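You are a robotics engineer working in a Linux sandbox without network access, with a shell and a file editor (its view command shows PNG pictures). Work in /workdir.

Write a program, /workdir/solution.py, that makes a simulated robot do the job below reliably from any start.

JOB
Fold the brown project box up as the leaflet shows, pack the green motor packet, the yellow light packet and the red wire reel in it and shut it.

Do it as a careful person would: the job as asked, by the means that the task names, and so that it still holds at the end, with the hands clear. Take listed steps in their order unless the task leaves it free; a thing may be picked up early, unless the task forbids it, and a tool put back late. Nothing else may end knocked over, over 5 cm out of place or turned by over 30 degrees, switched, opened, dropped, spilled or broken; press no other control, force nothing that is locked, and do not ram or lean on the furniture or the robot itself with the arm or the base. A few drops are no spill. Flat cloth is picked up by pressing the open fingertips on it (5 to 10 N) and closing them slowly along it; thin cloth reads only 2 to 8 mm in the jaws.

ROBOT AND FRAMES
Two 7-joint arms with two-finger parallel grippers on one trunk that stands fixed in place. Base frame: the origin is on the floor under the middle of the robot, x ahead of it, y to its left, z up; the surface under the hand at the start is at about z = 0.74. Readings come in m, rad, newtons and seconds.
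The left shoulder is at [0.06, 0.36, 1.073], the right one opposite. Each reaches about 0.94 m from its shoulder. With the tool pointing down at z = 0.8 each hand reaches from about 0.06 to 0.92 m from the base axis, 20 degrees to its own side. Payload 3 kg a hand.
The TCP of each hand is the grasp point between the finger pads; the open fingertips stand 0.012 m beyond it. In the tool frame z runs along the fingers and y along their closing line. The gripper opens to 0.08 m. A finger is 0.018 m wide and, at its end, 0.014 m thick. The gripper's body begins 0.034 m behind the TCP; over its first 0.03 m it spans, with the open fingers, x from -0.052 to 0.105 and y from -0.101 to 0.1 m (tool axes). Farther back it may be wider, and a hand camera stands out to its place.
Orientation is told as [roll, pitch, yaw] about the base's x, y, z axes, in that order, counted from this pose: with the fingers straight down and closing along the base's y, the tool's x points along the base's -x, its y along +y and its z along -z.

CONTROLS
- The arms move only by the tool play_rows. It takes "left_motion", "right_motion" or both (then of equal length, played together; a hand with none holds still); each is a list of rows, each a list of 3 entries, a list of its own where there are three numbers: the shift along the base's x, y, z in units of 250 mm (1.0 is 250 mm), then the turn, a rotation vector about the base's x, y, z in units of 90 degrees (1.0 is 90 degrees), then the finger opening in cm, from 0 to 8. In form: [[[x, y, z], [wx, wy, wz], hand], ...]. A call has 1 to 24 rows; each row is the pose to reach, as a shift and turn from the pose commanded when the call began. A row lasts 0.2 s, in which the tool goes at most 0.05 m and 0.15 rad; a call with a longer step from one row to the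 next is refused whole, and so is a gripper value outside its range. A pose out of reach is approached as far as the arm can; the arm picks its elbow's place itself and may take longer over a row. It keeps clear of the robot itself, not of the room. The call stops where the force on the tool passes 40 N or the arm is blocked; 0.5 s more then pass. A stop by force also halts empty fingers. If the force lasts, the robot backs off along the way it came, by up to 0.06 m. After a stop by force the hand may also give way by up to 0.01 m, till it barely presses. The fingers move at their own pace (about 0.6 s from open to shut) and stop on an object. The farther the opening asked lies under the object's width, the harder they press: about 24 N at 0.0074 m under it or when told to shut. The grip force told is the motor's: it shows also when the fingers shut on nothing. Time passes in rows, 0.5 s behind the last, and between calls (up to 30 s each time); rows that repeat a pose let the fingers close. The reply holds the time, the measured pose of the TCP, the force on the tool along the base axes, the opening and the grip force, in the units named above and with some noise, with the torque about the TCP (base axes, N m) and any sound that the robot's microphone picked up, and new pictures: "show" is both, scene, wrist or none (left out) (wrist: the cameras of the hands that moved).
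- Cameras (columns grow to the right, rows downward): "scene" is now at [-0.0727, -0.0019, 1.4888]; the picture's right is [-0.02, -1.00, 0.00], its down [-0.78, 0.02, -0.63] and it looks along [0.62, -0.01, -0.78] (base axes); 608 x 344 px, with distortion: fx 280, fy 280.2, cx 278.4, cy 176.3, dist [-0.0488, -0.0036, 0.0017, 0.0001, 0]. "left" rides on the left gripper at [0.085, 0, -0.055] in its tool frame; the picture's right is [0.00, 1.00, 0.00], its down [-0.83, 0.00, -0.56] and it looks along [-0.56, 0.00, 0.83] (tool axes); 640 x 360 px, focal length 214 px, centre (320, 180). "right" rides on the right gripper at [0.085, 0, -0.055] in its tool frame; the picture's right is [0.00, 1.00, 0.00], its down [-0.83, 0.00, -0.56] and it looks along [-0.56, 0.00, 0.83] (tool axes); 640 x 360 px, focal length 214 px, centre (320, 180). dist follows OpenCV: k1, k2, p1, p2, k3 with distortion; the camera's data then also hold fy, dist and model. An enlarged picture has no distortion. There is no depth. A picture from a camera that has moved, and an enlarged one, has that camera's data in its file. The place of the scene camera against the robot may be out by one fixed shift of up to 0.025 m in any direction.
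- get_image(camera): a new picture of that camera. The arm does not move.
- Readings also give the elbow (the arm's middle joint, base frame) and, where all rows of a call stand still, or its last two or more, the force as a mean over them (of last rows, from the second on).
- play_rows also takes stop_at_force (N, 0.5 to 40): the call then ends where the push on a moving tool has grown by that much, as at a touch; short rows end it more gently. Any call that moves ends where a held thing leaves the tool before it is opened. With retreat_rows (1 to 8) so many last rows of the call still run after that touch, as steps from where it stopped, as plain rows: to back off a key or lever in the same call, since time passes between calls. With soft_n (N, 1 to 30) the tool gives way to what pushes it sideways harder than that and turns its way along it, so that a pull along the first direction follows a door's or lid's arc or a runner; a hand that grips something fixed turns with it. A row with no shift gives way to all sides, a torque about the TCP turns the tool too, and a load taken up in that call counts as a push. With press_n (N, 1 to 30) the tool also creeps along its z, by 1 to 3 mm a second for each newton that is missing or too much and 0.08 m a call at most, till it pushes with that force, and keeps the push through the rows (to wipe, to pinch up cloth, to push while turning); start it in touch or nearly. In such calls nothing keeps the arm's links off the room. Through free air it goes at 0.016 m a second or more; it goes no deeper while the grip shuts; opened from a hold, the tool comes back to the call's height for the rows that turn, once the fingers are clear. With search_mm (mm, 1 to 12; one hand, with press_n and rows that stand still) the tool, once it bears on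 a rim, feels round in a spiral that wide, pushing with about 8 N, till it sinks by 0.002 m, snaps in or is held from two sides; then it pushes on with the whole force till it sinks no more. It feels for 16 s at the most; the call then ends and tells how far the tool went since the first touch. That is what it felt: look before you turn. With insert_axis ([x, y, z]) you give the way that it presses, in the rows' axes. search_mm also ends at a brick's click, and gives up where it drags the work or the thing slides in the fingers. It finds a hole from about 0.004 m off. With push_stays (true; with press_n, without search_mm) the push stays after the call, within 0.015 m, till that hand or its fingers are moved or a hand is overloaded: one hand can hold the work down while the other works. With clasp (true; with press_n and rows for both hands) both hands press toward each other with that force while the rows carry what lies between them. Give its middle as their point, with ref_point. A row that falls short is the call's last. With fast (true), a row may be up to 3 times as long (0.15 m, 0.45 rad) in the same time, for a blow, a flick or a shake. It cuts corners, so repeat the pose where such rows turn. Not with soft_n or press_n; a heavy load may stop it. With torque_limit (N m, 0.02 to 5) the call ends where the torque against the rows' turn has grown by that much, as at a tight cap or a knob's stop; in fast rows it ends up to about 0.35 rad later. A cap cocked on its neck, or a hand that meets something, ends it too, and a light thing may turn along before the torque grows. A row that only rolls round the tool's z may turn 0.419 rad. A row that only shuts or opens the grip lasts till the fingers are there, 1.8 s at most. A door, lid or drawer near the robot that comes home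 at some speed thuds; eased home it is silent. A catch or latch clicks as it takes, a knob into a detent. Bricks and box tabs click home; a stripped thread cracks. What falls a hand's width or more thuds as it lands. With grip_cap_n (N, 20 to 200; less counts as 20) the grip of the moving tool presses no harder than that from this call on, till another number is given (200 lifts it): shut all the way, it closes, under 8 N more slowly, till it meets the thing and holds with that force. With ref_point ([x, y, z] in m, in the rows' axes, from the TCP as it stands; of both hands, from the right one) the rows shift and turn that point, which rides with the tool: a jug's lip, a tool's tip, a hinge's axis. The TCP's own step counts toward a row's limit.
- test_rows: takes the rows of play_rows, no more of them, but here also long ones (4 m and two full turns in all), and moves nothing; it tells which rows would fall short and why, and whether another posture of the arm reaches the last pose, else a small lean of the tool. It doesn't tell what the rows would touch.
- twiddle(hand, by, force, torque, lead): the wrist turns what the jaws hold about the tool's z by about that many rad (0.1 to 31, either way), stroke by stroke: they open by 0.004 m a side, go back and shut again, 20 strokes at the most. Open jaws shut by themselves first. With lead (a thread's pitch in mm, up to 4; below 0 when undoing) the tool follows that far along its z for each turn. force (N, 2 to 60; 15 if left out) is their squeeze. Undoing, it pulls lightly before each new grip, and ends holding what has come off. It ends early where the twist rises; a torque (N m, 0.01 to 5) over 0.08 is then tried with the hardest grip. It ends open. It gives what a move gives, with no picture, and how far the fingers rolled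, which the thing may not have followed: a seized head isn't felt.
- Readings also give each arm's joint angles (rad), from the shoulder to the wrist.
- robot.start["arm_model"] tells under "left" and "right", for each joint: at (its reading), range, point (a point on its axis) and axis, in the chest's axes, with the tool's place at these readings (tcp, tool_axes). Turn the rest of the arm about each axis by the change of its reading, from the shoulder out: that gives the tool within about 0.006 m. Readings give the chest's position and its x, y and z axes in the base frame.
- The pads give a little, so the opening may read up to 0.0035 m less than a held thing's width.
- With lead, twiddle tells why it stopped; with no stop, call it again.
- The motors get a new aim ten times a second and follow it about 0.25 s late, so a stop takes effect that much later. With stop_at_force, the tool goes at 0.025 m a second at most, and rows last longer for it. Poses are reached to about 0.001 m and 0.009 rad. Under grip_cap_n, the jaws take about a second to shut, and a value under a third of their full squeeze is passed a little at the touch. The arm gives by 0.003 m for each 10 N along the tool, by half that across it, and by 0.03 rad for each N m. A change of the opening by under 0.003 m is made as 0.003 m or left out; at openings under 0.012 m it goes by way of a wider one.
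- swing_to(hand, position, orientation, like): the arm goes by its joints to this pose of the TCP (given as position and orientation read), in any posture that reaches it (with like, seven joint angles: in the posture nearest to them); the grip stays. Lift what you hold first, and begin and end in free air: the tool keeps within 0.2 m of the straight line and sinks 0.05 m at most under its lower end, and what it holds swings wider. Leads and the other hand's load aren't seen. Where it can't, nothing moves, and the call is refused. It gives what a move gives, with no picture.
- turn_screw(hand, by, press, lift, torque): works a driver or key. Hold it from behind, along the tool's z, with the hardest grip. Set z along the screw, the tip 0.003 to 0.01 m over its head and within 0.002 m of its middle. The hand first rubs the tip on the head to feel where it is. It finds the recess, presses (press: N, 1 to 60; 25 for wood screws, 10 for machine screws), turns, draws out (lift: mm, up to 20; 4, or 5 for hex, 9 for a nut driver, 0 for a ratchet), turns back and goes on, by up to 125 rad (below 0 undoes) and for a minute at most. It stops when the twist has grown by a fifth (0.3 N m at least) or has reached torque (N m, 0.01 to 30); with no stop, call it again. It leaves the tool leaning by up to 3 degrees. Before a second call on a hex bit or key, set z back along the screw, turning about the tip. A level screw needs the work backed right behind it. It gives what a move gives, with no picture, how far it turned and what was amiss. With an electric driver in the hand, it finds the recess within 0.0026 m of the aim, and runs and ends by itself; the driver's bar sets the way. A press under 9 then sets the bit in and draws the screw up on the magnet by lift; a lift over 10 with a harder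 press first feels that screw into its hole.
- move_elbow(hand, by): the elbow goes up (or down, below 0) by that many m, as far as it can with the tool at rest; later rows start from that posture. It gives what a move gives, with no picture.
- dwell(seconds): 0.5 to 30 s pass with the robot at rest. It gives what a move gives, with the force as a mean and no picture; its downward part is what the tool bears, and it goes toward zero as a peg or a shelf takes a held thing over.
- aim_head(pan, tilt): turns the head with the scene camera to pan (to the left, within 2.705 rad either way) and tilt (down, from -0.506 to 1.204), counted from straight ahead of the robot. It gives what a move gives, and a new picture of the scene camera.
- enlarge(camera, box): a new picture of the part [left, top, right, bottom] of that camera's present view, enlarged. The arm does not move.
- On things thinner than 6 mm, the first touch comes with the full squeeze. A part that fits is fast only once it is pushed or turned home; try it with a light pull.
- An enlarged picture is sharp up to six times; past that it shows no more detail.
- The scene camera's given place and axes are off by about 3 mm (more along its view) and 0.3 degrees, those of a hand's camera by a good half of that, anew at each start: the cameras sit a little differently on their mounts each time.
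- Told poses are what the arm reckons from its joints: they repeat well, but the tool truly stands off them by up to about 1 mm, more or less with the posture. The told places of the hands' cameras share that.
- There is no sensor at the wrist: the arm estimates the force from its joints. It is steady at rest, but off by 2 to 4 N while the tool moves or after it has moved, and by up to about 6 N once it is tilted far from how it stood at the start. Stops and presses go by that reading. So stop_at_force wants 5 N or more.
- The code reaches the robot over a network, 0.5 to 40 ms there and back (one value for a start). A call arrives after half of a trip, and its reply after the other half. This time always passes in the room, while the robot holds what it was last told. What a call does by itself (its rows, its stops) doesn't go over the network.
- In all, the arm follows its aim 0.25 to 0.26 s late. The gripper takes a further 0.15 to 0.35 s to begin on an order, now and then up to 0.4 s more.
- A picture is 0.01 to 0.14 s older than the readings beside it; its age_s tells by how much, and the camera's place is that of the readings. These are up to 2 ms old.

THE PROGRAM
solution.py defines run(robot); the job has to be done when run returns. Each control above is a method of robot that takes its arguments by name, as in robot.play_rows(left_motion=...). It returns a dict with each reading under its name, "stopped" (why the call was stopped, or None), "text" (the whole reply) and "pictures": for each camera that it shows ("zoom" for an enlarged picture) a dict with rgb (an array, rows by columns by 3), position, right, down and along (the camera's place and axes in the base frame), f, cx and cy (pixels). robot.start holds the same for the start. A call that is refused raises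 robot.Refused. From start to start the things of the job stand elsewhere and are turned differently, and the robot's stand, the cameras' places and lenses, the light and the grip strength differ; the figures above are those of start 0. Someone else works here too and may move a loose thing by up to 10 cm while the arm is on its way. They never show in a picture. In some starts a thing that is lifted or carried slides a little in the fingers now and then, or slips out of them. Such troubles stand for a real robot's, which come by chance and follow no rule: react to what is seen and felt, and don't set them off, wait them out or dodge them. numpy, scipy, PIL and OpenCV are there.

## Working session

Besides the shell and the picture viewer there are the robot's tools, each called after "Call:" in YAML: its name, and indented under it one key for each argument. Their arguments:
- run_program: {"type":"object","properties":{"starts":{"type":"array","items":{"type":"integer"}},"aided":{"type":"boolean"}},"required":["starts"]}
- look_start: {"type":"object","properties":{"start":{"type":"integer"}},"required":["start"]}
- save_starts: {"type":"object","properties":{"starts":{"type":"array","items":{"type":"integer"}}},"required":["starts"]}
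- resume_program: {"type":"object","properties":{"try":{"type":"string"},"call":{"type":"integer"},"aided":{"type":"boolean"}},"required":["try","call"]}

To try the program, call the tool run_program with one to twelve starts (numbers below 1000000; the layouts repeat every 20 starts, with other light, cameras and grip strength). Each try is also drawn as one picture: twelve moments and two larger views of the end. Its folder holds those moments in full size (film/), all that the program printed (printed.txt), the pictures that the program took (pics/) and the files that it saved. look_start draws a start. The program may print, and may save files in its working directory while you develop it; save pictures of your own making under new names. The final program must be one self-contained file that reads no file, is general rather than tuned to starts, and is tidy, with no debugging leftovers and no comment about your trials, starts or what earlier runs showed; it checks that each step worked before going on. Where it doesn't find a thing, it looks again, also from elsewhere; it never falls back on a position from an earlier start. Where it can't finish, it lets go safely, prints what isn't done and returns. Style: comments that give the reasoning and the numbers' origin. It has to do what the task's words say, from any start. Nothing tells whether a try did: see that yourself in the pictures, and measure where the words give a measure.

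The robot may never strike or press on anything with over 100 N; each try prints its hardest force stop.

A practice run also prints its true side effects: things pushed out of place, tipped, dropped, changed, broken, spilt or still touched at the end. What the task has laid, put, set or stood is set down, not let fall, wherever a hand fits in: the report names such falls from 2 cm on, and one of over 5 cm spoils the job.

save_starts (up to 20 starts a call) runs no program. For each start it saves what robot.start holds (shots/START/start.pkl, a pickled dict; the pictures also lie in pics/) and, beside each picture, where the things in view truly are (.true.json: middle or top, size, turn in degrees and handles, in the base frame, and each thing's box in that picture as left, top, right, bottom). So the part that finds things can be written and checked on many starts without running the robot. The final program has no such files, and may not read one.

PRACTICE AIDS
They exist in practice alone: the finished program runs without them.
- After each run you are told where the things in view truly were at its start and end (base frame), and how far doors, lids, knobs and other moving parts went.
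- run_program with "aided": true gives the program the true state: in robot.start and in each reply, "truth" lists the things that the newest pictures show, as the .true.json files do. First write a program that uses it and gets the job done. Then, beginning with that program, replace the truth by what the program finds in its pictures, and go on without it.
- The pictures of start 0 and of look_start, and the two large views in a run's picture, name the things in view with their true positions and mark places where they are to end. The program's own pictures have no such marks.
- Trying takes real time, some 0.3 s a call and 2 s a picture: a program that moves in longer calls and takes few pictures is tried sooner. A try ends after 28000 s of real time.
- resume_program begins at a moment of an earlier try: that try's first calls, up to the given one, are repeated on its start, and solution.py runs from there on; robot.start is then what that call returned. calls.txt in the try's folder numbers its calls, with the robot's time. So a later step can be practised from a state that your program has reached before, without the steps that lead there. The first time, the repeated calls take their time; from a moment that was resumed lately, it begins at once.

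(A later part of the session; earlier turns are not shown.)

```bash
cd /workdir && wc -l src/* && cat src/a_base* src/e_arms* src/f_bench*
```

```text
   96 src/a_base.py
   50 src/b_view.py
  141 src/c_model.py
  235 src/d_find.py
  162 src/e_arms.py
  193 src/f_bench.py
  394 src/g_fold.py
  280 src/h_job.py
 1551 total
"""Folds the project box, packs the two packets and the reel in it and shuts it.

Lengths are in mm and angles in degrees. The box frame has its origin on the table under the
middle of the box's floor, X along the front wall, Y toward the lid and Z up. The blank is first
turned so that its lid lies to the robot's left: then one hand can hold it down while the other
folds. Card springs back to about 0.6 of the angle that it was held at, so every flap that has
to stand by itself is bent well past its place and held there for a while.
"""
import re
from collections import namedtuple
from contextlib import suppress
from functools import partial

import cv2
import numpy as np
from scipy import ndimage
from scipy.spatial.transform import Rotation

TABLE = 740.0       # the table's height as given


class Upset(Exception):
    """A move was stopped, or something is not where it was taken to be: look again and retry."""


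class GiveUp(Exception):
    """The job cannot be carried on."""


# ---------------------------------------------------------------- geometry

def sind(a):
    return np.sin(np.radians(a))


def cosd(a):
    return np.cos(np.radians(a))


def unit(a):
    return np.array([cosd(a), sind(a)])


def wrap(a, middle=0.0):
    return (a - middle + 180) % 360 - 180 + middle


def finer(path, parts):
    """The path with each leg cut into so many parts."""
    return [row for a, b in zip(path, path[1:]) for row in np.linspace(a, b, parts, endpoint=False)] + [path[-1]]


def matrix(rotvec):
    return Rotation.from_rotvec(rotvec).as_matrix()


def rotvec(R):
    return Rotation.from_matrix(R).as_rotvec()


def about(axis, a):
    return matrix(np.radians(a) * np.eye(3)['xyz'.index(axis)])


DOWN = np.diag([-1.0, 1.0, -1.0])   # the tool's axes at orientation zero
Pose = namedtuple('Pose', 'p R o')  # point between the fingertips, tool axes, opening


def moved(q, x=0.0, y=0.0, z=0.0):
    return q._replace(p=q.p + [x, y, z])


class Frame:
    """An upright frame on the table."""

    def __init__(self, x, y, yaw):
        self.c = np.array([x, y, TABLE])
        self.yaw = wrap(yaw)
        self.R = about('z', yaw)

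    def point(self, x, y, z=0.0):
        return self.c + self.R @ [x, y, z]

    def place(self, points):
        return self.c + points @ self.R.T

    def local(self, points):
        return (points - self.c) @ self.R

    def pose(self, x, y, z, heading, o=0.0, lx=0.0, ly=0.0, ref=(0.0, 0.0)):
        """A hand pointing down, turned to `heading`, its wrist leaning by lx toward X and by ly
        toward Y. The fingertip point that lies `ref` (along X, Y) off their middle is at x, y, z."""
        lean = self.R @ about('x', -ly) @ about('y', lx)
        return Pose(self.point(x, y, z) - lean @ [*ref, 0.0], lean @ about('z', heading) @ DOWN, o)


# ---------------------------------------------------------------- the arms

TIP = 12.0          # the fingertips stand this far beyond the TCP
HALF = 8.7          # half a finger's width
BACK = 13.7         # from a finger's pad to its back
SIDE = {'left': 1, 'right': -1}
OTHER = {'left': 'right', 'right': 'left'}
ACROSS = {'left': -90, 'right': 90}     # closing along X, the camera away from the other hand
SHOULDER = np.array([60, 360])          # the left one's x and y
# From the arm model: a hand's joints at its own side of the table, with the elbow 160 mm out.
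ELBOW_OUT = np.radians([-89, 30, 87, 149, -50, 41, -51])


def heading(hand, R):
    """A tool's turn about the vertical, within that wrist's range, and its lean."""
    axis = np.cross([0, 0, -1], R[:, 2])
    lean = matrix(axis * np.arctan2(np.linalg.norm(axis), -R[2, 2]) / max(np.linalg.norm(axis), 1e-9))
    x = -(lean.T @ R)[:, 0]
    return wrap(np.degrees(np.arctan2(x[1], x[0])), -80 * SIDE[hand]), lean


def hovering(hand, x, y, z):
    """An open hand that points down, closes along x and stands y to its own side."""
    return Frame(x, y * SIDE[hand], 0).pose(0, 0, z, ACROSS[hand], 80)


def tcp(q):
    return q.p - TIP * q.R[:, 2]


class Arms:
    """Plays lists of poses. `aim` is what each hand was last told: where it presses on
    something, it lags behind that by 1 mm for each 2 to 3 N."""

    def __init__(self, robot):
        self.robot, self.readings = robot, dict(robot.start)
        self.aim = {hand: self.pose(hand) for hand in SIDE}
        self.clicks, self.cramped, self.pinching = 0, set(), False

    def call(self, control, **arguments):
        try:
            reply = getattr(self.robot, control)(**arguments)
        except self.robot.Refused as refusal:
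            raise Upset(f'{control} was refused: {refusal}')
        self.readings.update(reply)
        self.clicks += sum(line.count('click') for line in reply['text'].split('\n') if line.startswith('heard'))
        return reply

    def wait(self, seconds):
        self.call('dwell', seconds=seconds)

    def pose(self, hand):
        R = Rotation.from_euler('xyz', self.readings[hand + '_orientation']).as_matrix() @ DOWN
        return Pose(1000 * np.array(self.readings[hand + '_position']) + TIP * R[:, 2], R,
                    1000 * self.readings[hand + '_opening'])

    def lag(self, hand):
        return self.pose(hand).p - self.aim[hand].p

    def sync(self, hand):
        self.aim[hand] = self.pose(hand)._replace(o=self.aim[hand].o)

    def rows(self, ways):
        """The hands' ways, cut into equally many rows of at most 40 mm and 0.13 rad."""
        rows = {hand: [self.aim[hand]] for hand in ways}
        for k in range(max(map(len, ways.values()))):
            legs = {hand: (rows[hand][-1], way[min(k, len(way) - 1)]) for hand, way in ways.items()}
            count = 1 + int(max(max(np.linalg.norm(b.p - a.p) / 40.01, np.linalg.norm(rotvec(b.R @ a.R.T)) / 0.13)
                                for a, b in legs.values()))
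            for hand, (a, b) in legs.items():
                rows[hand] += [Pose(a.p + t * (b.p - a.p), matrix(t * rotvec(b.R @ a.R.T)) @ a.R, b.o)
                               for t in np.arange(1, count + 1) / count]
        return {hand: poses[1:] for hand, poses in rows.items()}

    def play(self, ways, pinching=False, **options):
        """Takes each hand through its poses; tells whether a touch that was asked for ended that.

        Card that slides between `pinching` fingers is reported as lost, which is no harm."""
        rows, self.pinching = self.rows(ways), pinching
        ends = {**self.aim, **{hand: way[-1] for hand, way in ways.items()}}
        losses = 0
        while all(rows.values()):
            motions = {hand + '_motion': [[list((tcp(q) - tcp(self.aim[hand])) / 250),
                                           list(rotvec(q.R @ self.aim[hand].R.T) / (np.pi / 2)),
                                           float(np.clip(q.o / 10, 0, 8))] for q in poses[:24]]
                       for hand, poses in rows.items()}
            stop = self.call('play_rows', **motions, **options)['stopped']
            row = re.search(r'row (\d+)', stop or '')
            done = max(int(row[1]), 1) if row else 24
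            for hand, poses in rows.items():
                self.aim[hand], rows[hand] = poses[:done][-1], poses[done:]
                if not stop and np.linalg.norm(self.lag(hand)) > 14:
                    self.cramped.add(hand)
                    self.sync(hand)
                    raise Upset(f'the {hand} hand fell short of its aim')
            if stop:
                for hand in SIDE:
                    self.sync(hand)
                if 'left the tool' not in stop:
                    if 'stop_at_force' in options:
                        return True
                    raise Upset(stop)
                losses += 1
                if not pinching or losses > 8:
                    raise Upset('the hand lost what it held')
                # A stop also takes the push off the hand that holds the box, so both go on to their ends.
                rows = self.rows({hand: rows.get(hand) or [ends[hand]] for hand in SIDE})
        return False

    def move(self, hand, poses, **options):
        return self.play({hand: poses}, **options)

    def elbow_out(self, hand):
        """How far the elbow stands out to its own side of the line from the shoulder to the hand."""
        shoulder = SHOULDER * [1, SIDE[hand]]
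        x, y = self.pose(hand).p[:2] - shoulder
        u, v = 1000 * np.array(self.readings[hand + '_elbow'][:2]) - shoulder
        return SIDE[hand] * (x * v - y * u) / np.hypot(x, y)

    def swing(self, hand, q, share):
        """To q by the joints, that share of the way into the posture with the elbow out."""
        joints = np.array(self.readings[hand + '_joint angles'])
        self.call('swing_to', hand=hand, position=list(tcp(q) / 1000),
                  orientation=list(Rotation.from_matrix(q.R @ DOWN).as_euler('xyz')),
                  like=list(joints + share * (ELBOW_OUT - joints)))
        self.aim[hand] = q._replace(o=self.aim[hand].o)

    def spread(self, hand):
        """Swings the elbow out. At this reach the upper arm stands upright, so it can get there from
        any posture, and short swings keep the hand within some 20 mm of its place."""
        q = hovering(hand, 600, 400, 240)
        self.travel(100, **{hand: q})
        for share in (1 / 4, 1 / 3, 1 / 2, 1):
            self.swing(hand, q, share)

    def untangle(self, hand):
        """Rows don't get a flipped wrist back. A swing does, from high enough to clear the open lid."""
        with suppress(Upset):
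            self.move(hand, [moved(self.aim[hand], z=max(0, TABLE + 280 - self.aim[hand].p[2]))])
        self.swing(hand, hovering(hand, 450, 400, 280), 1)
        self.cramped.discard(hand)

    def way(self, hand, goal, high):
        """Up to `high` over the table, across, and down to the goal; the wrist turns within its range."""
        start = self.aim[hand]
        (turn, lean), (end_turn, end_lean) = heading(hand, start.R), heading(hand, goal.R)
        a, b = (np.maximum(q.p, [-np.inf, -np.inf, TABLE + high]) for q in (start, goal))
        return [start._replace(p=a)] + [
            Pose(a + t * (b - a), matrix(t * rotvec(end_lean @ lean.T)) @ lean
                 @ about('z', turn + t * (end_turn - turn)) @ DOWN, goal.o) for t in (1 / 3, 2 / 3, 1)] + [goal]

    def travel(self, high, **goals):
        self.play({hand: self.way(hand, goal, high) for hand, goal in goals.items()})
        # In free air a hand can only lag where a stop has changed its aim.
        for hand in goals:
            if np.linalg.norm(self.lag(hand)) > 3:
                self.move(hand, [self.aim[hand]] * 2)
            if np.linalg.norm(self.lag(hand)) > 3:
                self.sync(hand)
                self.move(hand, [goals[hand]])


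# ---------------------------------------------------------------- keeping track

class Bench:
    """What is known of the box and the things, and the looks and holds that keep it true."""

    def __init__(self, robot):
        self.arms = Arms(robot)
        self.fix = {camera: np.zeros(6) for camera in ('scene', *SIDE)}
        self.white = {camera: np.zeros(2) for camera in self.fix}
        self.scene = None
        self.box = Frame(550, 0, 0)     # only says where to look first: in front of the robot
        self.angles, self.locked = {}, set()
        self.found = {}
        self.held = None                # (hand, spot on the box, the hand's pose, the box's frame)

    def picture(self, camera):
        picture = self.arms.call('get_image', camera=camera)['pictures'][camera]
        return View(picture, self.fix[camera], self.white[camera])

    def close_up(self, points, margin):
        """An enlarged scene picture that holds these points and `margin` mm around them."""
        uv, size = self.scene.project(points, self.fix['scene']), np.array(self.scene.light.shape[::-1])
        half = size * min(0.5, ((np.ptp(uv, axis=0) / 2 + margin * self.scene.scale(points.mean(0))) / size).max())
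        middle = np.clip((uv.min(0) + uv.max(0)) / 2, half, size - half)
        box = [int(v) for v in np.r_[middle - half, middle + half]]
        picture = self.arms.call('enlarge', camera='scene', box=box)['pictures']['zoom']
        return View(picture, self.fix['scene'], self.white['scene'])

    def park(self, places, high, elbow):
        """Takes these hands to their places, with the elbows at least that far out."""
        self.arms.travel(high, **places)
        for hand, place in places.items():
            if not elbow < self.arms.elbow_out(hand) < 260:
                self.arms.spread(hand)
                self.arms.travel(100, **{hand: place})

    def stand_back(self, *hands):
        """These hands, or both, go where they hide least of the table, higher than the open lid.
        An elbow that has strayed inward would hide it too."""
        self.park({hand: hovering(hand, 450, 400, 230) for hand in hands or SIDE}, 200, -60)

    def step_aside(self, *hands, high=70):
        """These hands go to their own sides of the box, out of the camera's and each other's way.
        The elbows have to stay out, or the wrists would meet over the box."""
        x, y, _ = self.box.point(0, MIDDLE)
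        self.park({hand: hovering(hand, max(x - 20, 430), 290 + y * SIDE[hand], 100) for hand in hands}, high, 90)

    def find_box(self, before=None):
        """Seeks the box all over the table. A fold that went amiss lies between its aim and `before`."""
        self.stand_back()
        for camera in self.white:
            self.white[camera] += table_look(self.picture(camera))[0]
        self.scene = self.picture('scene')
        top = TopView(self.scene)
        guesses = [self.angles]
        if before not in (None, self.angles):
            guesses += [{name: t * a + (1 - t) * before.get(name, 0) for name, a in self.angles.items()}
                        for t in (0.5, 0)]
        # Half folded, the box looks like other brown things: but it can't have been moved by much over 100 mm.
        fits = [(*top.box(guess, self.box.point(0, MIDDLE), 170 if guess else np.inf), guess) for guess in guesses]
        box, share, angles = max(fits, key=lambda fit: fit[1])
        if share < 0.55:
            raise Upset('the box is not to be seen')
        self.angles = angles
        self.box = self.box_view(box, 70).place(box, self.angles, self.loose(), (25, 15, 8, 4))[0]

    def calibrate(self):
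        """Fits the three cameras' mounts, and the flat blank's place, to five pictures of the blank.

        The scene camera may be out by 25 mm, the hands' by 2 mm; as each hand looks from two
        directions, its own error doesn't pass for a shift of the blank."""
        def scene_picture():
            return 'scene', self.close_up(np.vstack(box_solids(self.box, {})), 40)
        middle = Frame(*self.box.point(0, MIDDLE)[:2], 0)
        views = [scene_picture()]
        for x, y, turn in ((0, 110, 90), (-90, 130, 0)):
            self.arms.travel(220, **{hand: middle.pose(x, side * y, 220, -side * turn, 80)
                                     for hand, side in SIDE.items()})
            self.arms.wait(0.5)
            views += [(hand, self.picture(hand)) for hand in SIDE]
        # A second scene picture shows whether the blank lay still meanwhile.
        self.stand_back()
        views.append(scene_picture())
        first = {camera: 3 + 6 * k for k, camera in enumerate(self.fix)}
        spread = [30, 30, 5] + [14] * 3 + [0.004] * 3 + ([1.5] * 3 + [0.002] * 3) * 2
        x, shares = align([(view, view.brown, lambda x, k=first[camera]: x[k:k + 6]) for camera, view in views],
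                          lambda x: box_solids(Frame(*x[:3]), {}), [*self.box.c[:2], self.box.yaw] + [0] * 18,
                          spread, (35, 25, 15, 8, 4, 3, 3))
        if shares.min() < 0.45:
            raise Upset('the pictures of the blank disagree')
        self.box = Frame(*x[:3])
        self.fix = {camera: x[k:k + 6] for camera, k in first.items()}

    def loose(self):
        return [name for name in self.angles if name not in self.locked]

    def box_view(self, frame, margin=25):
        return BoxView(self.close_up(np.vstack(box_solids(frame, self.angles)), margin))

    def look(self, *creases):
        """Takes the box's place, and the angles of these creases, from a close-up."""
        self.follow()
        seen, box, angles = self.box_view(self.box, 45 if creases else 25), self.box, dict(self.angles)
        for reaches in ((10, 6) if self.held else (20, 10, 6), (4, 3)):
            for name in creases:
                angles = seen.crease(box, angles, name)
            box, share = seen.place(box, angles, self.loose(), reaches)
        # The hands hide much of a box that is being taken hold of. Else it is lost if 20 cm2 are amiss.
        if (creases or not self.held) and (share < 0.35 or seen.misfit(box, angles, slack=4) > 2000):
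            raise Upset('the box is not where it was')
        self.angles = angles
        if share >= 0.35:
            self.box = box
            if self.held:
                self.held = (*self.held[:2], self.arms.pose(self.held[0]), box)

    def follow(self):
        """The hand that holds the box gives way by some mm to the other's push, and the box with it."""
        if self.held:
            hand, _, then, box = self.held
            now = self.arms.pose(hand)
            turn = np.degrees(rotvec(now.R @ then.R.T)[2])
            self.box = Frame(*(now.p + about('z', turn) @ (box.c - then.p))[:2], box.yaw + turn)

    def hold(self, hand, x, y, lean, o=80, top=3):
        """Pins the box with both fingertips on a level face at height `top`.

        The wrist leans away from the other hand's work. An aim 8.5 mm too deep presses with some 24 N."""
        def pose(z):
            return self.box.pose(x, y, top + z, ACROSS[hand], o, ly=lean, ref=(0, HALF * np.sign(lean)))
        spot = (x, y, lean)
        if (self.held and self.held[:2] == (hand, spot) and self.arms.lag(hand)[2] > 4
                and np.linalg.norm(self.arms.pose(hand).p - pose(0).p) < 3):
            return
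        self.release()
        self.arms.travel(62, **{hand: pose(14)})
        self.look()
        self.arms.move(hand, [pose(z) for z in (10, 4, 2, 0, -2, -4, -6, -7.5, -8.5, -8.5)])
        if self.arms.lag(hand)[2] < 4:
            raise Upset('the fingers found nothing to hold down')
        self.held = (hand, spot, self.arms.pose(hand), self.box)
        self.look()

    def hold_front(self, y=-54.3, lean=-33):
        """The right hand pins the box by the top of the finished front wall. Some 3 mm farther in it
        would slip off; as much farther out it would tip the box."""
        self.hold('right', 0, y, lean, top=46)

    def release(self, back=0):
        """The holding hand eases off, rises and goes `back` to its own side."""
        if self.held:
            self.follow()
            hand, self.held = self.held[0], None
            q = self.arms.aim[hand]
            self.arms.move(hand, [moved(q, z=z) for z in (2, 5, 8, 12)]
                           + [moved(q, y=SIDE[hand] * back, z=20 + back / 8)])

    def let_go(self):
        """Frees both hands after an upset, the holding one last. Pinched card springs after the fingers
        and would rise with them, unless they open wide."""
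        holder, self.held, wider = self.held and self.held[0], None, 60 if self.arms.pinching else 12
        for hand in sorted(SIDE, key=lambda hand: hand == holder):
            for _ in range(3):
                q = self.arms.pose(hand)
                q = q._replace(o=min(80, q.o + wider))
                try:
                    self.arms.move(hand, [q] * 5 + [moved(q, z=z) for z in (3, 10, max(10, TABLE + 110 - q.p[2]))])
                    break
                except Upset:
                    continue
        for hand in sorted(self.arms.cramped):
            with suppress(Upset):
                self.arms.untangle(hand)

    def attempt(self, what, step, *creases, tries=5):
        """Repeats step(number of the try) till it reports that it has worked."""
        upset, before = False, None
        for number in range(tries):
            try:
                if upset:
                    self.let_go()
                    self.find_box(before)
                    self.look(*creases)
                upset, before = False, dict(self.angles)
                if step(number):
                    return
                print(f'Not yet able to {what}.')
            except Upset as trouble:
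                print(f'While trying to {what}: {trouble}.')
                upset = True
        raise GiveUp(what)
```

```bash
cd /workdir && cat src/g_fold*
```

```text
# ---------------------------------------------------------------- folding

END = {-1: 'near ', 1: 'far '}
CREEP = 11          # s; a crease that is kept bent goes on setting, with a time constant of 4 s


def outer_face(angle, radius):
    """(distance beyond the crease, height) of a point on the outside of a panel at this angle."""
    return radius * unit(angle) + 1.5 * unit(angle - 90) + [0, 1.5]


class Folder(Bench):
    """The leaflet's steps. Each looks at what it has done and tells whether that will do; where
    a crease only falls a little short, each further try is content with a little less."""

    def __init__(self, robot):
        super().__init__(robot)
        self.clear, self.scraped = None, False

    def skim(self, ways, number):
        """Takes the hands along ways(height), just over the table.

        A finger has to pass over that and still meet the card's 3 mm edge, and its height is only known
        to 1 mm: so a further try goes higher if the last one was stopped, and else lower."""
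        self.clear = np.clip(self.clear + (0.5 if self.scraped else -0.4), 0.1, 1.8) if number and self.clear else 0.9
        self.scraped = True
        self.arms.play(ways(self.clear))
        self.scraped = False

    def press_edge(self, hand, pose, length, number):
        """Slides the finger along the table onto a panel's edge till it lags by 4.4 mm: with these
        10 N the edge rises with it by friction. Returns how much farther out the edge was felt.

        pose(u, z) puts the lower edge of the finger's back u beyond the crease and z over the table."""
        outward, felt = pose(1, 0).p - pose(0, 0).p, 0.0
        self.skim(lambda low: {hand: [pose(length + u, low + z) for u, z in (
            (8, 6), (8, 3), (8, 1.5), (7, 0.7), (5, 0.3), (2, 0), (0, 0), (-2, 0), (-4, 0), (-6, 0))]}, number)
        for _ in range(3):
            excess = self.arms.lag(hand) @ outward - 4.4
            if abs(excess) < 0.9:
                break
            # A quarter of any push goes into the hand that holds the box.
            before, felt = felt, max(-5, felt + np.clip(excess / 0.75, -5, 5))
            self.arms.move(hand, [pose(length - 6 + u, self.clear) for u in ((before + felt) / 2, felt)])
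        return felt

    def fold_side(self, end, number):
        name = END[end] + 'side'
        self.hold('left', 0, 112, 22)

        def pose(u, z):
            return self.box.pose(end * (89 + u), 28, z, 90, ly=-15, ref=(-end * BACK, -HALF))
        self.arms.travel(62, right=pose(50, 14))
        if self.angles.get(name, 0) < 12:
            # A first lift by the edge leaves a gap under it. The finger keeps its pressure as the arm
            # is stiffer upward than sideways: it cuts the arc by up to 9.5 mm.
            felt = self.press_edge('right', pose, 42, number)
            self.arms.move('right', [pose(42 * cosd(a) - cut + felt, 0.4 + 40 * sind(a)) for a, cut in (
                (3, 6), (7, 6.5), (12, 7.5), (18, 8.5), (25, 9.5), (32, 9.5), (40, 8.5), (46, 7.5))]
                + [pose(44 + felt, 25), pose(48 + max(felt, 0), 12)])
            self.follow()
        # The finger goes into that gap and pushes the side over by its face, 10 mm below the edge.
        # The ears' roots meet the floor at 145 degrees. An aim of 164 presses on with 15 N, which
        # gains the 148 that leave the side upright, and bends the ears back a little. Drawn in for
        # the near side, the arm stands 2 mm lower, which is worth 4 degrees.
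        self.arms.move('right', [pose(*row) for row in ((47, 4.5), (44, 2.5), (39, 2.5), (36, 3.5))]
                       + [pose(42 * cosd(a) - 4, 42 * sind(a) - 8.6) for a in (25, 37, 50, 62)] + [pose(7, 31.4)]
                       + [pose(*outer_face(a, 32)) for a in (95, 110, 125, 138, 148, 154, 160, 162 + 2 * end)])
        self.arms.wait(CREEP)
        self.arms.move('right', [pose(*outer_face(a, 32)) for a in (120, 95)] + [pose(25, 34), pose(35, 60)])
        self.step_aside('right')
        self.angles.update({END[end] + 'front ear': -12, END[end] + 'back ear': -12})
        self.look(name)
        return self.angles[name] > 84 - 2 * number

    def fold_ear(self, end, wall, number):
        """wall: -1 for the front, 1 for the back."""
        name, hand = END[end] + ('front ear' if wall < 0 else 'back ear'), 'right' if wall < 0 else 'left'
        if wall < 0:
            self.hold('left', 0, 112, 22)
        else:
            self.hold_front()

        def push(a, radius, o=20, off=0):
            """The outer finger on the outside of the ear, `radius` from its crease. Pushed low, the
            ear doesn't take its side along."""
            clear = 1.5 + off + BACK / 2 * abs(cosd(a)) + HALF * abs(sind(a))
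            x, y = [91, 53] + radius * unit(a + 90) + clear * unit(a)
            return self.box.pose(end * (x - BACK / 2 - o / 2), wall * y, 7, ACROSS[hand], o)

        def inner(x, y, z, o):
            """The inner finger's pad at x."""
            return self.box.pose(end * (x + o / 2), wall * y, z, ACROSS[hand], o)
        if wall < 0 and self.angles[END[end] + 'side'] > 90:
            # A side that leans inward would run the ear's tip into a slot of the floor: it is eased back.
            self.arms.travel(62, **{hand: inner(74, 20, 30, 50)})
            self.arms.move(hand, [inner(x, 20, 30, 50) for x in (80, 84, 87, 90, 90, 90, 80, 74)])
            self.angles[END[end] + 'side'] = 88
        # While the tip crosses that slot, the finger slides toward the crease, so that its friction draws the side out.
        self.arms.travel(62, **{hand: push(0, 42, 50, 30)})
        self.arms.move(hand, [push(*row) for row in (
            (0, 42, 50, 12), (0, 42, 50), (15, 45, 44), (30, 46, 36), (45, 44.5, 28), (60, 41), (78, 36.5), (90, 33.5),
            (102, 30.5), (114, 33), (128, 38), (100, 38))])
        # Then the fingers slide on astride the side and pinch the ear toward it, to 155 degrees.
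        self.arms.move(hand, [inner(*row) for row in (
            (30, 75, 12, 20), (35, 102, 20, 40), (58, 104, 24, 56), (58, 85, 24, 56), (58, 65, 24, 56),
            (56, 45, 24, 56), (60, 26, 24, 50), (66, 25, 24, 36), (70, 25, 24, 20), (70, 25, 24, 20))])
        self.arms.wait(6)
        # They leave along the ear's own arc, so as not to drag the side out of true.
        self.arms.move(hand, [inner(*row) for row in (
            (60, 28, 24, 30), (50, 45, 24, 41), (48, 70, 24, 46), (48, 70, 60, 46))])
        self.step_aside(hand)
        self.angles[name] = 90
        self.look(name)
        return self.angles[name] > 78 - 4 * number

    def raise_front_wall(self, number):
        """The front wall, its top and the inner wall rise as one flap, 88 mm long."""
        self.hold('left', 0, 30, 17)

        def pose(u, z, roll=0):
            return self.box.pose(0, -56.6 - u, z, 0, ly=-roll, ref=(0, BACK))
        if self.angles.get('front wall', 0) < 7:
            self.arms.travel(62, right=pose(96.4, 14))
            felt = self.press_edge('right', pose, 88.4, number)
            # The hand rolls back as fast as the things on the table allow, so that the edge lies on the finger's back.
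            self.arms.move('right', [
                pose((83 + felt + a / 16) * cosd(a), 0.4 + 84.4 * sind(a), min(1.8 * a, 11 + a / 2.5))
                for a in (2, 4, 7, 11, 15, 20, 26, 32, 38, 43)])
            self.arms.wait(4)
            self.arms.move('right', [pose(84, 48, 20), pose(100, 45, 12)])
            self.step_aside('right')
            self.angles['front wall'] = 10
            self.look('front wall')
            # The second push takes the edge 10 mm up the finger's back. It would crumple a flap that lies lower.
            if self.angles['front wall'] < 7:
                return False
        self.arms.travel(62, right=pose(96.4, 14))
        # The ears don't stop this wall, and past upright it would wedge the sides apart.
        self.arms.move('right', [pose(94, 4), pose(92.5, 2.4), pose(85.5, 1.9), pose(82.5, 2.4)] + [
            pose(*radius * unit(a), min(a / 1.5, 12 + a / 4)) for a, radius in (
                (5, 81), (12, 80), (20, 79), (30, 77), (42, 74), (54, 71), (66, 68), (78, 66), (90, 64))])
        self.arms.wait(6)
        self.arms.move('right', [pose(45, 60, 28), pose(80, 55, 20)])
        self.step_aside('right')
        self.angles.update({'wall top': 10, 'inner wall': 0})
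        self.look('front wall')
        return self.angles['front wall'] > 35

    def roll_front_wall(self, number):
        """Rolls the inner wall over the ears and presses its two tabs into the floor's slots."""
        self.hold('left', 0, 82, 28)

        def leading(y, z, back=BACK):
            return self.box.pose(0, y, z, 0, 40, ly=-22, ref=(0, 20 + back))

        def curled(wall, curl):
            """On the inner wall, 29 mm out, where the wall top takes 0.56 of the curl."""
            u, z = 43 * unit(wall) + 6.9 * unit(wall + 0.56 * curl) + outer_face(wall + curl, 29)
            return leading(-56.6 - u, z)

        def astride(o, z, roll=0, out=0):
            """The outer pad on the upright front wall, which is 9 thick, or so far `out` from there."""
            return self.box.pose(0, -58.6 - out, z - o * sind(roll), 0, o, ly=-roll, ref=(0, -max(o, 9) / 2))

        def bearing(o, z):
            """As astride, but leaning along the wall, so that the gripper's body is 37 mm over the fingertips."""
            return self.box.pose(4, -58.6, z, 0, o, lx=22, ref=(HALF, -max(o, 9) / 2))
        if self.angles['wall top'] + self.angles['inner wall'] < 60:
            # The leading finger's tip takes the inner wall down into the box.
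            wide = 40
            self.arms.travel(70, right=moved(curled(30, 10), y=-15))
            self.arms.move('right', [curled(*row) for row in (
                (30, 10), (45, 12), (60, 14), (72, 16), (82, 20), (88, 30), (90, 45), (90, 58))]
                + [leading(y, z, 0) for y, z in ((-27, 59), (-24, 54), (-23, 49), (-23, 44), (-24, 39), (-26, 34))])
        else:
            # A wall that has been rolled before reaches less far, and the trailing finger has to set it upright.
            wide = 28
            self.arms.travel(75, right=astride(40, 57, 35, 45))
            self.arms.move('right', [astride(40, 57, 35, out) for out in (35, 25, 17, 10, 5, 2)]
                           + [astride(wide, 54, 35)] * 4
                           + [astride(wide, *row) for row in ((49, 32), (44, 29), (39, 26), (34, 22))])
        self.angles.update({'front wall': 90, 'wall top': 70, 'inner wall': 90})
        # The other hand has to make room for this one to come upright.
        self.release(back=100)
        # The tabs are longer than the wall is high: the fingers drag the inner wall up as they close.
        self.arms.move('right', [astride(min(o, wide), *row) for o, *row in (
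            (40, 29, 16), (40, 23, 9), (37, 17, 3), (36, 10), (32, 7), (26, 7), (26, 7), (21, 9), (21, 9), (17, 11),
            (17, 11), (14, 13), (14, 13), (14, 14), (14, 14))], pinching=True)
        # The tabs now stand on the floor, short of their slots, and let go they would spring past them. So the body
        # bears on the wall top with some 12 N while a pinch draws them over the slots, and then presses them home.
        for _ in range(3):
            self.arms.move('right', [bearing(14, z) for z in (15, 13, 11.5, 10, 8.5, 7, 7)], pinching=True)
            self.arms.move('right', [bearing(0, 7)] * 6, pinching=True)
            self.arms.move('right', [bearing(14, 7)] * 6, pinching=True)
            self.arms.move('right', [bearing(14, z) for z in (6, 4.5, 3, 1.5, 0, 0, 0)], pinching=True)
            self.arms.move('right', [bearing(14, z) for z in (5, 10, 15)], pinching=True)
            if self.arms.clicks >= 2:
                break
        opened = bearing(14, 15)._replace(o=70)
        self.arms.move('right', [opened] * 4 + [moved(opened, z=50)], pinching=True)
        if self.arms.clicks < 2:
            raise Upset('the tabs have not clicked home')
        self.angles.update({'front wall': 90, 'wall top': 88, 'inner wall': 91})
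        self.angles.update({end + name: 90 for end in END.values() for name in ('side', 'front ear')})
        self.locked = {name for name in self.angles if 'back' not in name}
        return True

    def raise_back_wall(self, number):
        """The back wall, the lid and its flap rise as one, 180 mm long."""
        self.hold_front()

        def pose(u, z, roll=0):
            return self.box.pose(0, 56.6 + u, z, 0, ly=roll, ref=(0, -BACK))

        def under(wall, lid, press=0):
            """The flap's edge lies 12 mm up the finger's back, which is pressed into it by `press`."""
            slope = wall + lid
            roll = np.clip(0.6 * (slope - 6), 0, 33)
            edge = 43 * unit(wall) + outer_face(slope, 137.7 + felt - press)
            return pose(*edge - 12 * unit(max(slope, 90 - roll)), roll)
        wall, lid, felt = self.angles.get('back wall', 0), self.angles.get('lid', 0), 0
        if wall + lid < 6:
            self.arms.travel(62, left=pose(188.7, 14))
            felt = self.press_edge('left', pose, 180.7, number)
            self.arms.move('left', [pose((175.2 + felt) * cosd(a), 0.4 + 176 * sind(a), max(0, a - 12) / 2)
                                    for a in (1, 2, 4, 7, 11, 15, 20, 26, 32)])
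            self.arms.wait(4)
            self.arms.move('left', [pose(165, 80, 10), pose(182, 60, 6), pose(192, 30), pose(192, 10)])
            self.follow()
            wall, lid = 0, 6
        else:
            self.arms.travel(190, left=under(wall, lid, -25))
        # The card doesn't slide on the finger, so the finger's path decides which crease bends. Left
        # to itself, the lid's crease would take half as much as the wall's.
        self.arms.move('left', [under(wall, lid, press) for press in (-8, -2, 1, 3)]
                       + [under(wall + t * (85 - wall), lid + 6 + 30 * t, 3 - 3 * t) for t in np.linspace(0, 1, 14)])
        self.arms.wait(6)
        self.arms.move('left', [under(85 - 45 * t, lid + 36 - 30 * t) for t in (0.25, 0.5, 0.75, 1, 1.2)])
        self.step_aside('left')
        self.angles.update({'back wall': 47, 'lid': 20})
        self.look('lid', 'back wall')
        return self.angles['back wall'] > 36 - 2 * number

    def riding(self, name, angles, point, turn, o, tilt=0):
        """The pose of a hand that lies along the flat lid with its fingertips' middle at `point`, closes
        across it and points at its crease, and is then folded up with that panel."""
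        R, t = folded({**self.angles, **angles})[name]
        return Pose(self.box.place(R @ point + t),
                    self.box.R @ R @ about('x', -90) @ about('y', tilt) @ about('z', turn) @ DOWN, o)

    def fold_wing(self, end, number):
        """The wings don't guide themselves into the box, so they have to stay past upright."""
        name = END[end] + 'wing'
        self.hold_front()
        wall, lid, wing = (self.angles.get(crease, 0) for crease in ('back wall', 'lid', name))
        upright = np.clip((90 - wall - lid) / 25, 0.2, 1)

        def gripping(a, o, back=0):
            point = [end * (106 + back * sind(22)), 162 + back * cosd(22), 1.5]
            return self.riding(name, {name: a}, point, 90 * end - 90, o, 22 * end)

        def pinch(u, z, drawn=1, back=0):
            """The front pad's corner u beyond the crease and z over the lid's back, the rear pad's behind
            the lid, which is `drawn` upright. The hand leans out by 33 degrees, so that it clears the flap."""
            across = np.clip(min(u + 28, 2 * u + 42), 0, 42)
            roll, o = np.degrees(np.arctan2(across / cosd(33), z)), np.hypot(across / cosd(33), z)
            x, y = [84.7 + u - across / 2, 179] + HALF * cosd(roll) * unit(-33) + back * unit(57)
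            q, full = (self.riding('lid', {'back wall': wall + 16 * share, 'lid': lid + 9 * share},
                                   [end * x, y, z / 2 - HALF * sind(roll)], end * roll - 180, o, 33 * end)
                       for share in (min(drawn, upright), upright))
            return q._replace(R=full.R)
        if end < 0:
            # Here the hand points along the forearm, where the wrist may flip, unless the elbow is low.
            self.step_aside('left')
            self.arms.call('move_elbow', hand='left', by=1.22 - self.arms.readings['left_elbow'][2])
        beside = self.box.pose(end * 140, 200, 125, -90, 50)
        self.arms.travel(70, left=beside)
        if wing < 40:
            # The lid gives way to a push, but not to a twist.
            self.arms.move('left', [gripping(wing, 50, back) for back in (45, 20, 0)] + [gripping(wing, 0)])
            self.arms.move('left', [gripping(a, 0) for a in np.linspace(wing, 102, 15)], pinching=True)
            self.arms.wait(4)
            self.arms.move('left', [gripping(a, 0) for a in (88, 74, 60)], pinching=True)
            self.arms.move('left', [gripping(60, 26, back) for back in (0, 0, 0, 15, 45)], pinching=True)
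        # The flap is in the way of more, so a pinch has to do the rest. A push on the wing's face would draw the
        # lid off the rear finger: till past upright the pad pushes the wing's edge, 36 mm out. As that doesn't
        # slide on it, the pad follows its arc; else it would drag the box along.
        self.arms.move('left', [pinch(30, 35, -0.5, back) for back in (45, 20, 0)]
                       + [pinch(30, 35, drawn) for drawn in (0, 0.5, 1)])
        path = [(18, 35.3), (10.5, 38.7), (4, 40.2), (-3, 40.3), (-9, 38.8), (-13.5, 35.7), (-16.5, 31), (-18, 25),
                (-19.5, 18), (-21, 9.5 - number / 2)]
        self.arms.move('left', [pinch(*row) for row in finer(path, 2) + path[-1:] * 3], pinching=True)
        self.arms.wait(CREEP)
        # The pad leaves well outside that arc: a crease keeps up to 10 degrees that it is dragged back by.
        self.arms.move('left', [pinch(*row) for row in (
            (-19.5, 18), (-18, 28), (-15, 38), (-8, 44), (8, 46), (20, 44), (20, 44, 0), (20, 44, -0.5),
            (20, 44, -0.5, 45))] + [beside], pinching=True)
        self.step_aside('left')
        self.angles[name] = 96
        self.look('lid', 'back wall', name)
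        # Seen from the robot, the far wing seems to stand some 3 degrees farther in than it does.
        return self.angles[name] > 91.5 + 1.5 * end - 1.5 * number

    def fold_flap(self, number):
        """The flap springs halfway back: against the front wall, that spring will keep the lid shut."""
        self.hold_front()
        wall, flap = self.angles['back wall'], self.angles.get('flap', 0)
        # The lid is drawn back to 40 degrees meanwhile, so that the hand needn't lean so far.
        back = max(wall + self.angles['lid'] - 40, 0)

        def gripping(share, o, rest, out=0):
            """The flap is bent by that share of the way from its angle at `rest` to 94 degrees."""
            return self.riding('flap', {'back wall': wall - share * back, 'flap': rest + share * (94 - rest)},
                               [0, 213 + out, 1.5], 0, o)
        self.arms.travel(190, left=gripping(0, 50, flap, 45))
        self.arms.move('left', [gripping(0, 50, flap, 20), gripping(0, 50, flap), gripping(0, 0, flap)])
        self.arms.move('left', [gripping(share, 0, flap) for share in np.linspace(0, 1, 15)], pinching=True)
        self.arms.wait(CREEP)
        self.arms.move('left', [gripping(share, 0, 55) for share in np.linspace(1, 0, 7)], pinching=True)
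        self.arms.move('left', [gripping(0, 30, 55, out) for out in (0, 0, 0, 15, 45)], pinching=True)
        self.step_aside('left', high=190)
        self.angles['flap'] = 55
        self.look('lid', 'back wall', 'flap')
        return self.angles['flap'] > 40

    def tuck_in(self):
        """The left hand brings the lid down while the right one tucks the flap in."""
        def span(radius, a, roll=37):
            """The leading finger on the lid. The other one, 62 mm behind, is beside the back wall."""
            back = BACK * np.clip((180 - a - roll) / 4, 0, 1)
            return self.box.pose(-22, *on_lid(radius, a), 0, 62, ly=roll, ref=(0, -31 - back))

        def clamp(a, roll=37):
            """As span, with the trailing finger on the back wall, which the lid's spring would push out."""
            return span((0.5 - 62 * cosd(roll) - 1.5 * sind(a)) / cosd(a), a, roll)

        def coming(y, z):
            return self.box.pose(-22, y, z, 0, 62, ly=35, ref=(0, -31 - BACK))

        def tuck(y, z):
            return self.box.pose(36, y, z, 90, 80, ly=-25, ref=(0, HALF))
        self.step_aside('left')
        self.hold_front(-55.5, -45)
        self.arms.travel(100, left=coming(215, 100))
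        self.arms.move('left', [coming(*row) for row in finer([(170, 100), (130, 108), (100, 122), (75, 128)], 3)]
                       + [span(*row) for row in ((82, 100), (76, 110), (70, 118), (68, 122), (66, 126), (64.5, 130),
                                                 (63, 134), (62.5, 138), (62, 141))] + [clamp(144), clamp(147)])
        if np.linalg.norm(self.arms.lag('left')) > 6:
            raise Upset('something holds the lid up')
        self.arms.wait(5)
        self.angles.update({'back wall': 91, 'lid': 55})
        self.release(back=45)
        self.arms.move('right', [tuck(-100, 100)])
        self.look()
        # The fingertips bend the flap in till its edge is past the front wall, and go down with it.
        self.arms.move('right', [tuck(-70, 101), tuck(-59, 101)])
        path = finer([(148, -57, 90), (148, -53, 86), (149, -48, 80), (150, -43, 76), (152, -39.5, 72),
                      (157, -39, 63), (162, -39.5, 56), (166, -41, 55), (169, -44, 55)], 3)
        self.arms.play({'left': [clamp(a + 1) for a, _, _ in path], 'right': [tuck(y, z) for _, y, z in path]})
        self.arms.move('right', [tuck(-52, 56), tuck(-64, 58), tuck(-144, 75)])
        self.arms.move('left', [clamp(172, 35), clamp(174, 32), clamp(175, 30)])
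        self.arms.wait(6)
        q = self.arms.aim['left']
        self.arms.move('left', [moved(q, y=y, z=z) for y, z in ((2, 1), (5, 4), (8, 12), (20, 45))])
        self.step_aside(*SIDE)
        self.angles.update({'back wall': 87, 'lid': 87, 'flap': 90})
        self.look('lid')

    def shut(self, number):
        if number and self.angles['back wall'] + self.angles['lid'] < 100:
            # What stops the lid this early is a wing that has come down on a side.
            for end in END:
                self.fold_wing(end, number)
        if self.angles['lid'] < 76:
            self.tuck_in()
        if self.angles['lid'] < 76:
            raise Upset('the lid has sprung open')
        # Nothing stops the lid at the rim, so the fingers press on its edge and the wall top at once.
        q = self.box.pose(0, -47, 0, 90, 80)
        self.arms.travel(75, right=moved(q, z=70))
        self.arms.move('right', [moved(q, z=z) for z in (62, 56, 52, 49, 47, 45, 43, 42)])
        self.arms.wait(CREEP)
        self.arms.move('right', [moved(q, z=z) for z in (44, 47, 52, 70)])
        self.step_aside('right')
        self.look('lid')
        return self.angles['lid'] > 86 - number


def on_lid(radius, a):
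    """(Y, Z) on the outside of the lid when the back wall is upright; a is 180 when it is shut."""
    return [56, 43] + outer_face(a, radius)
```

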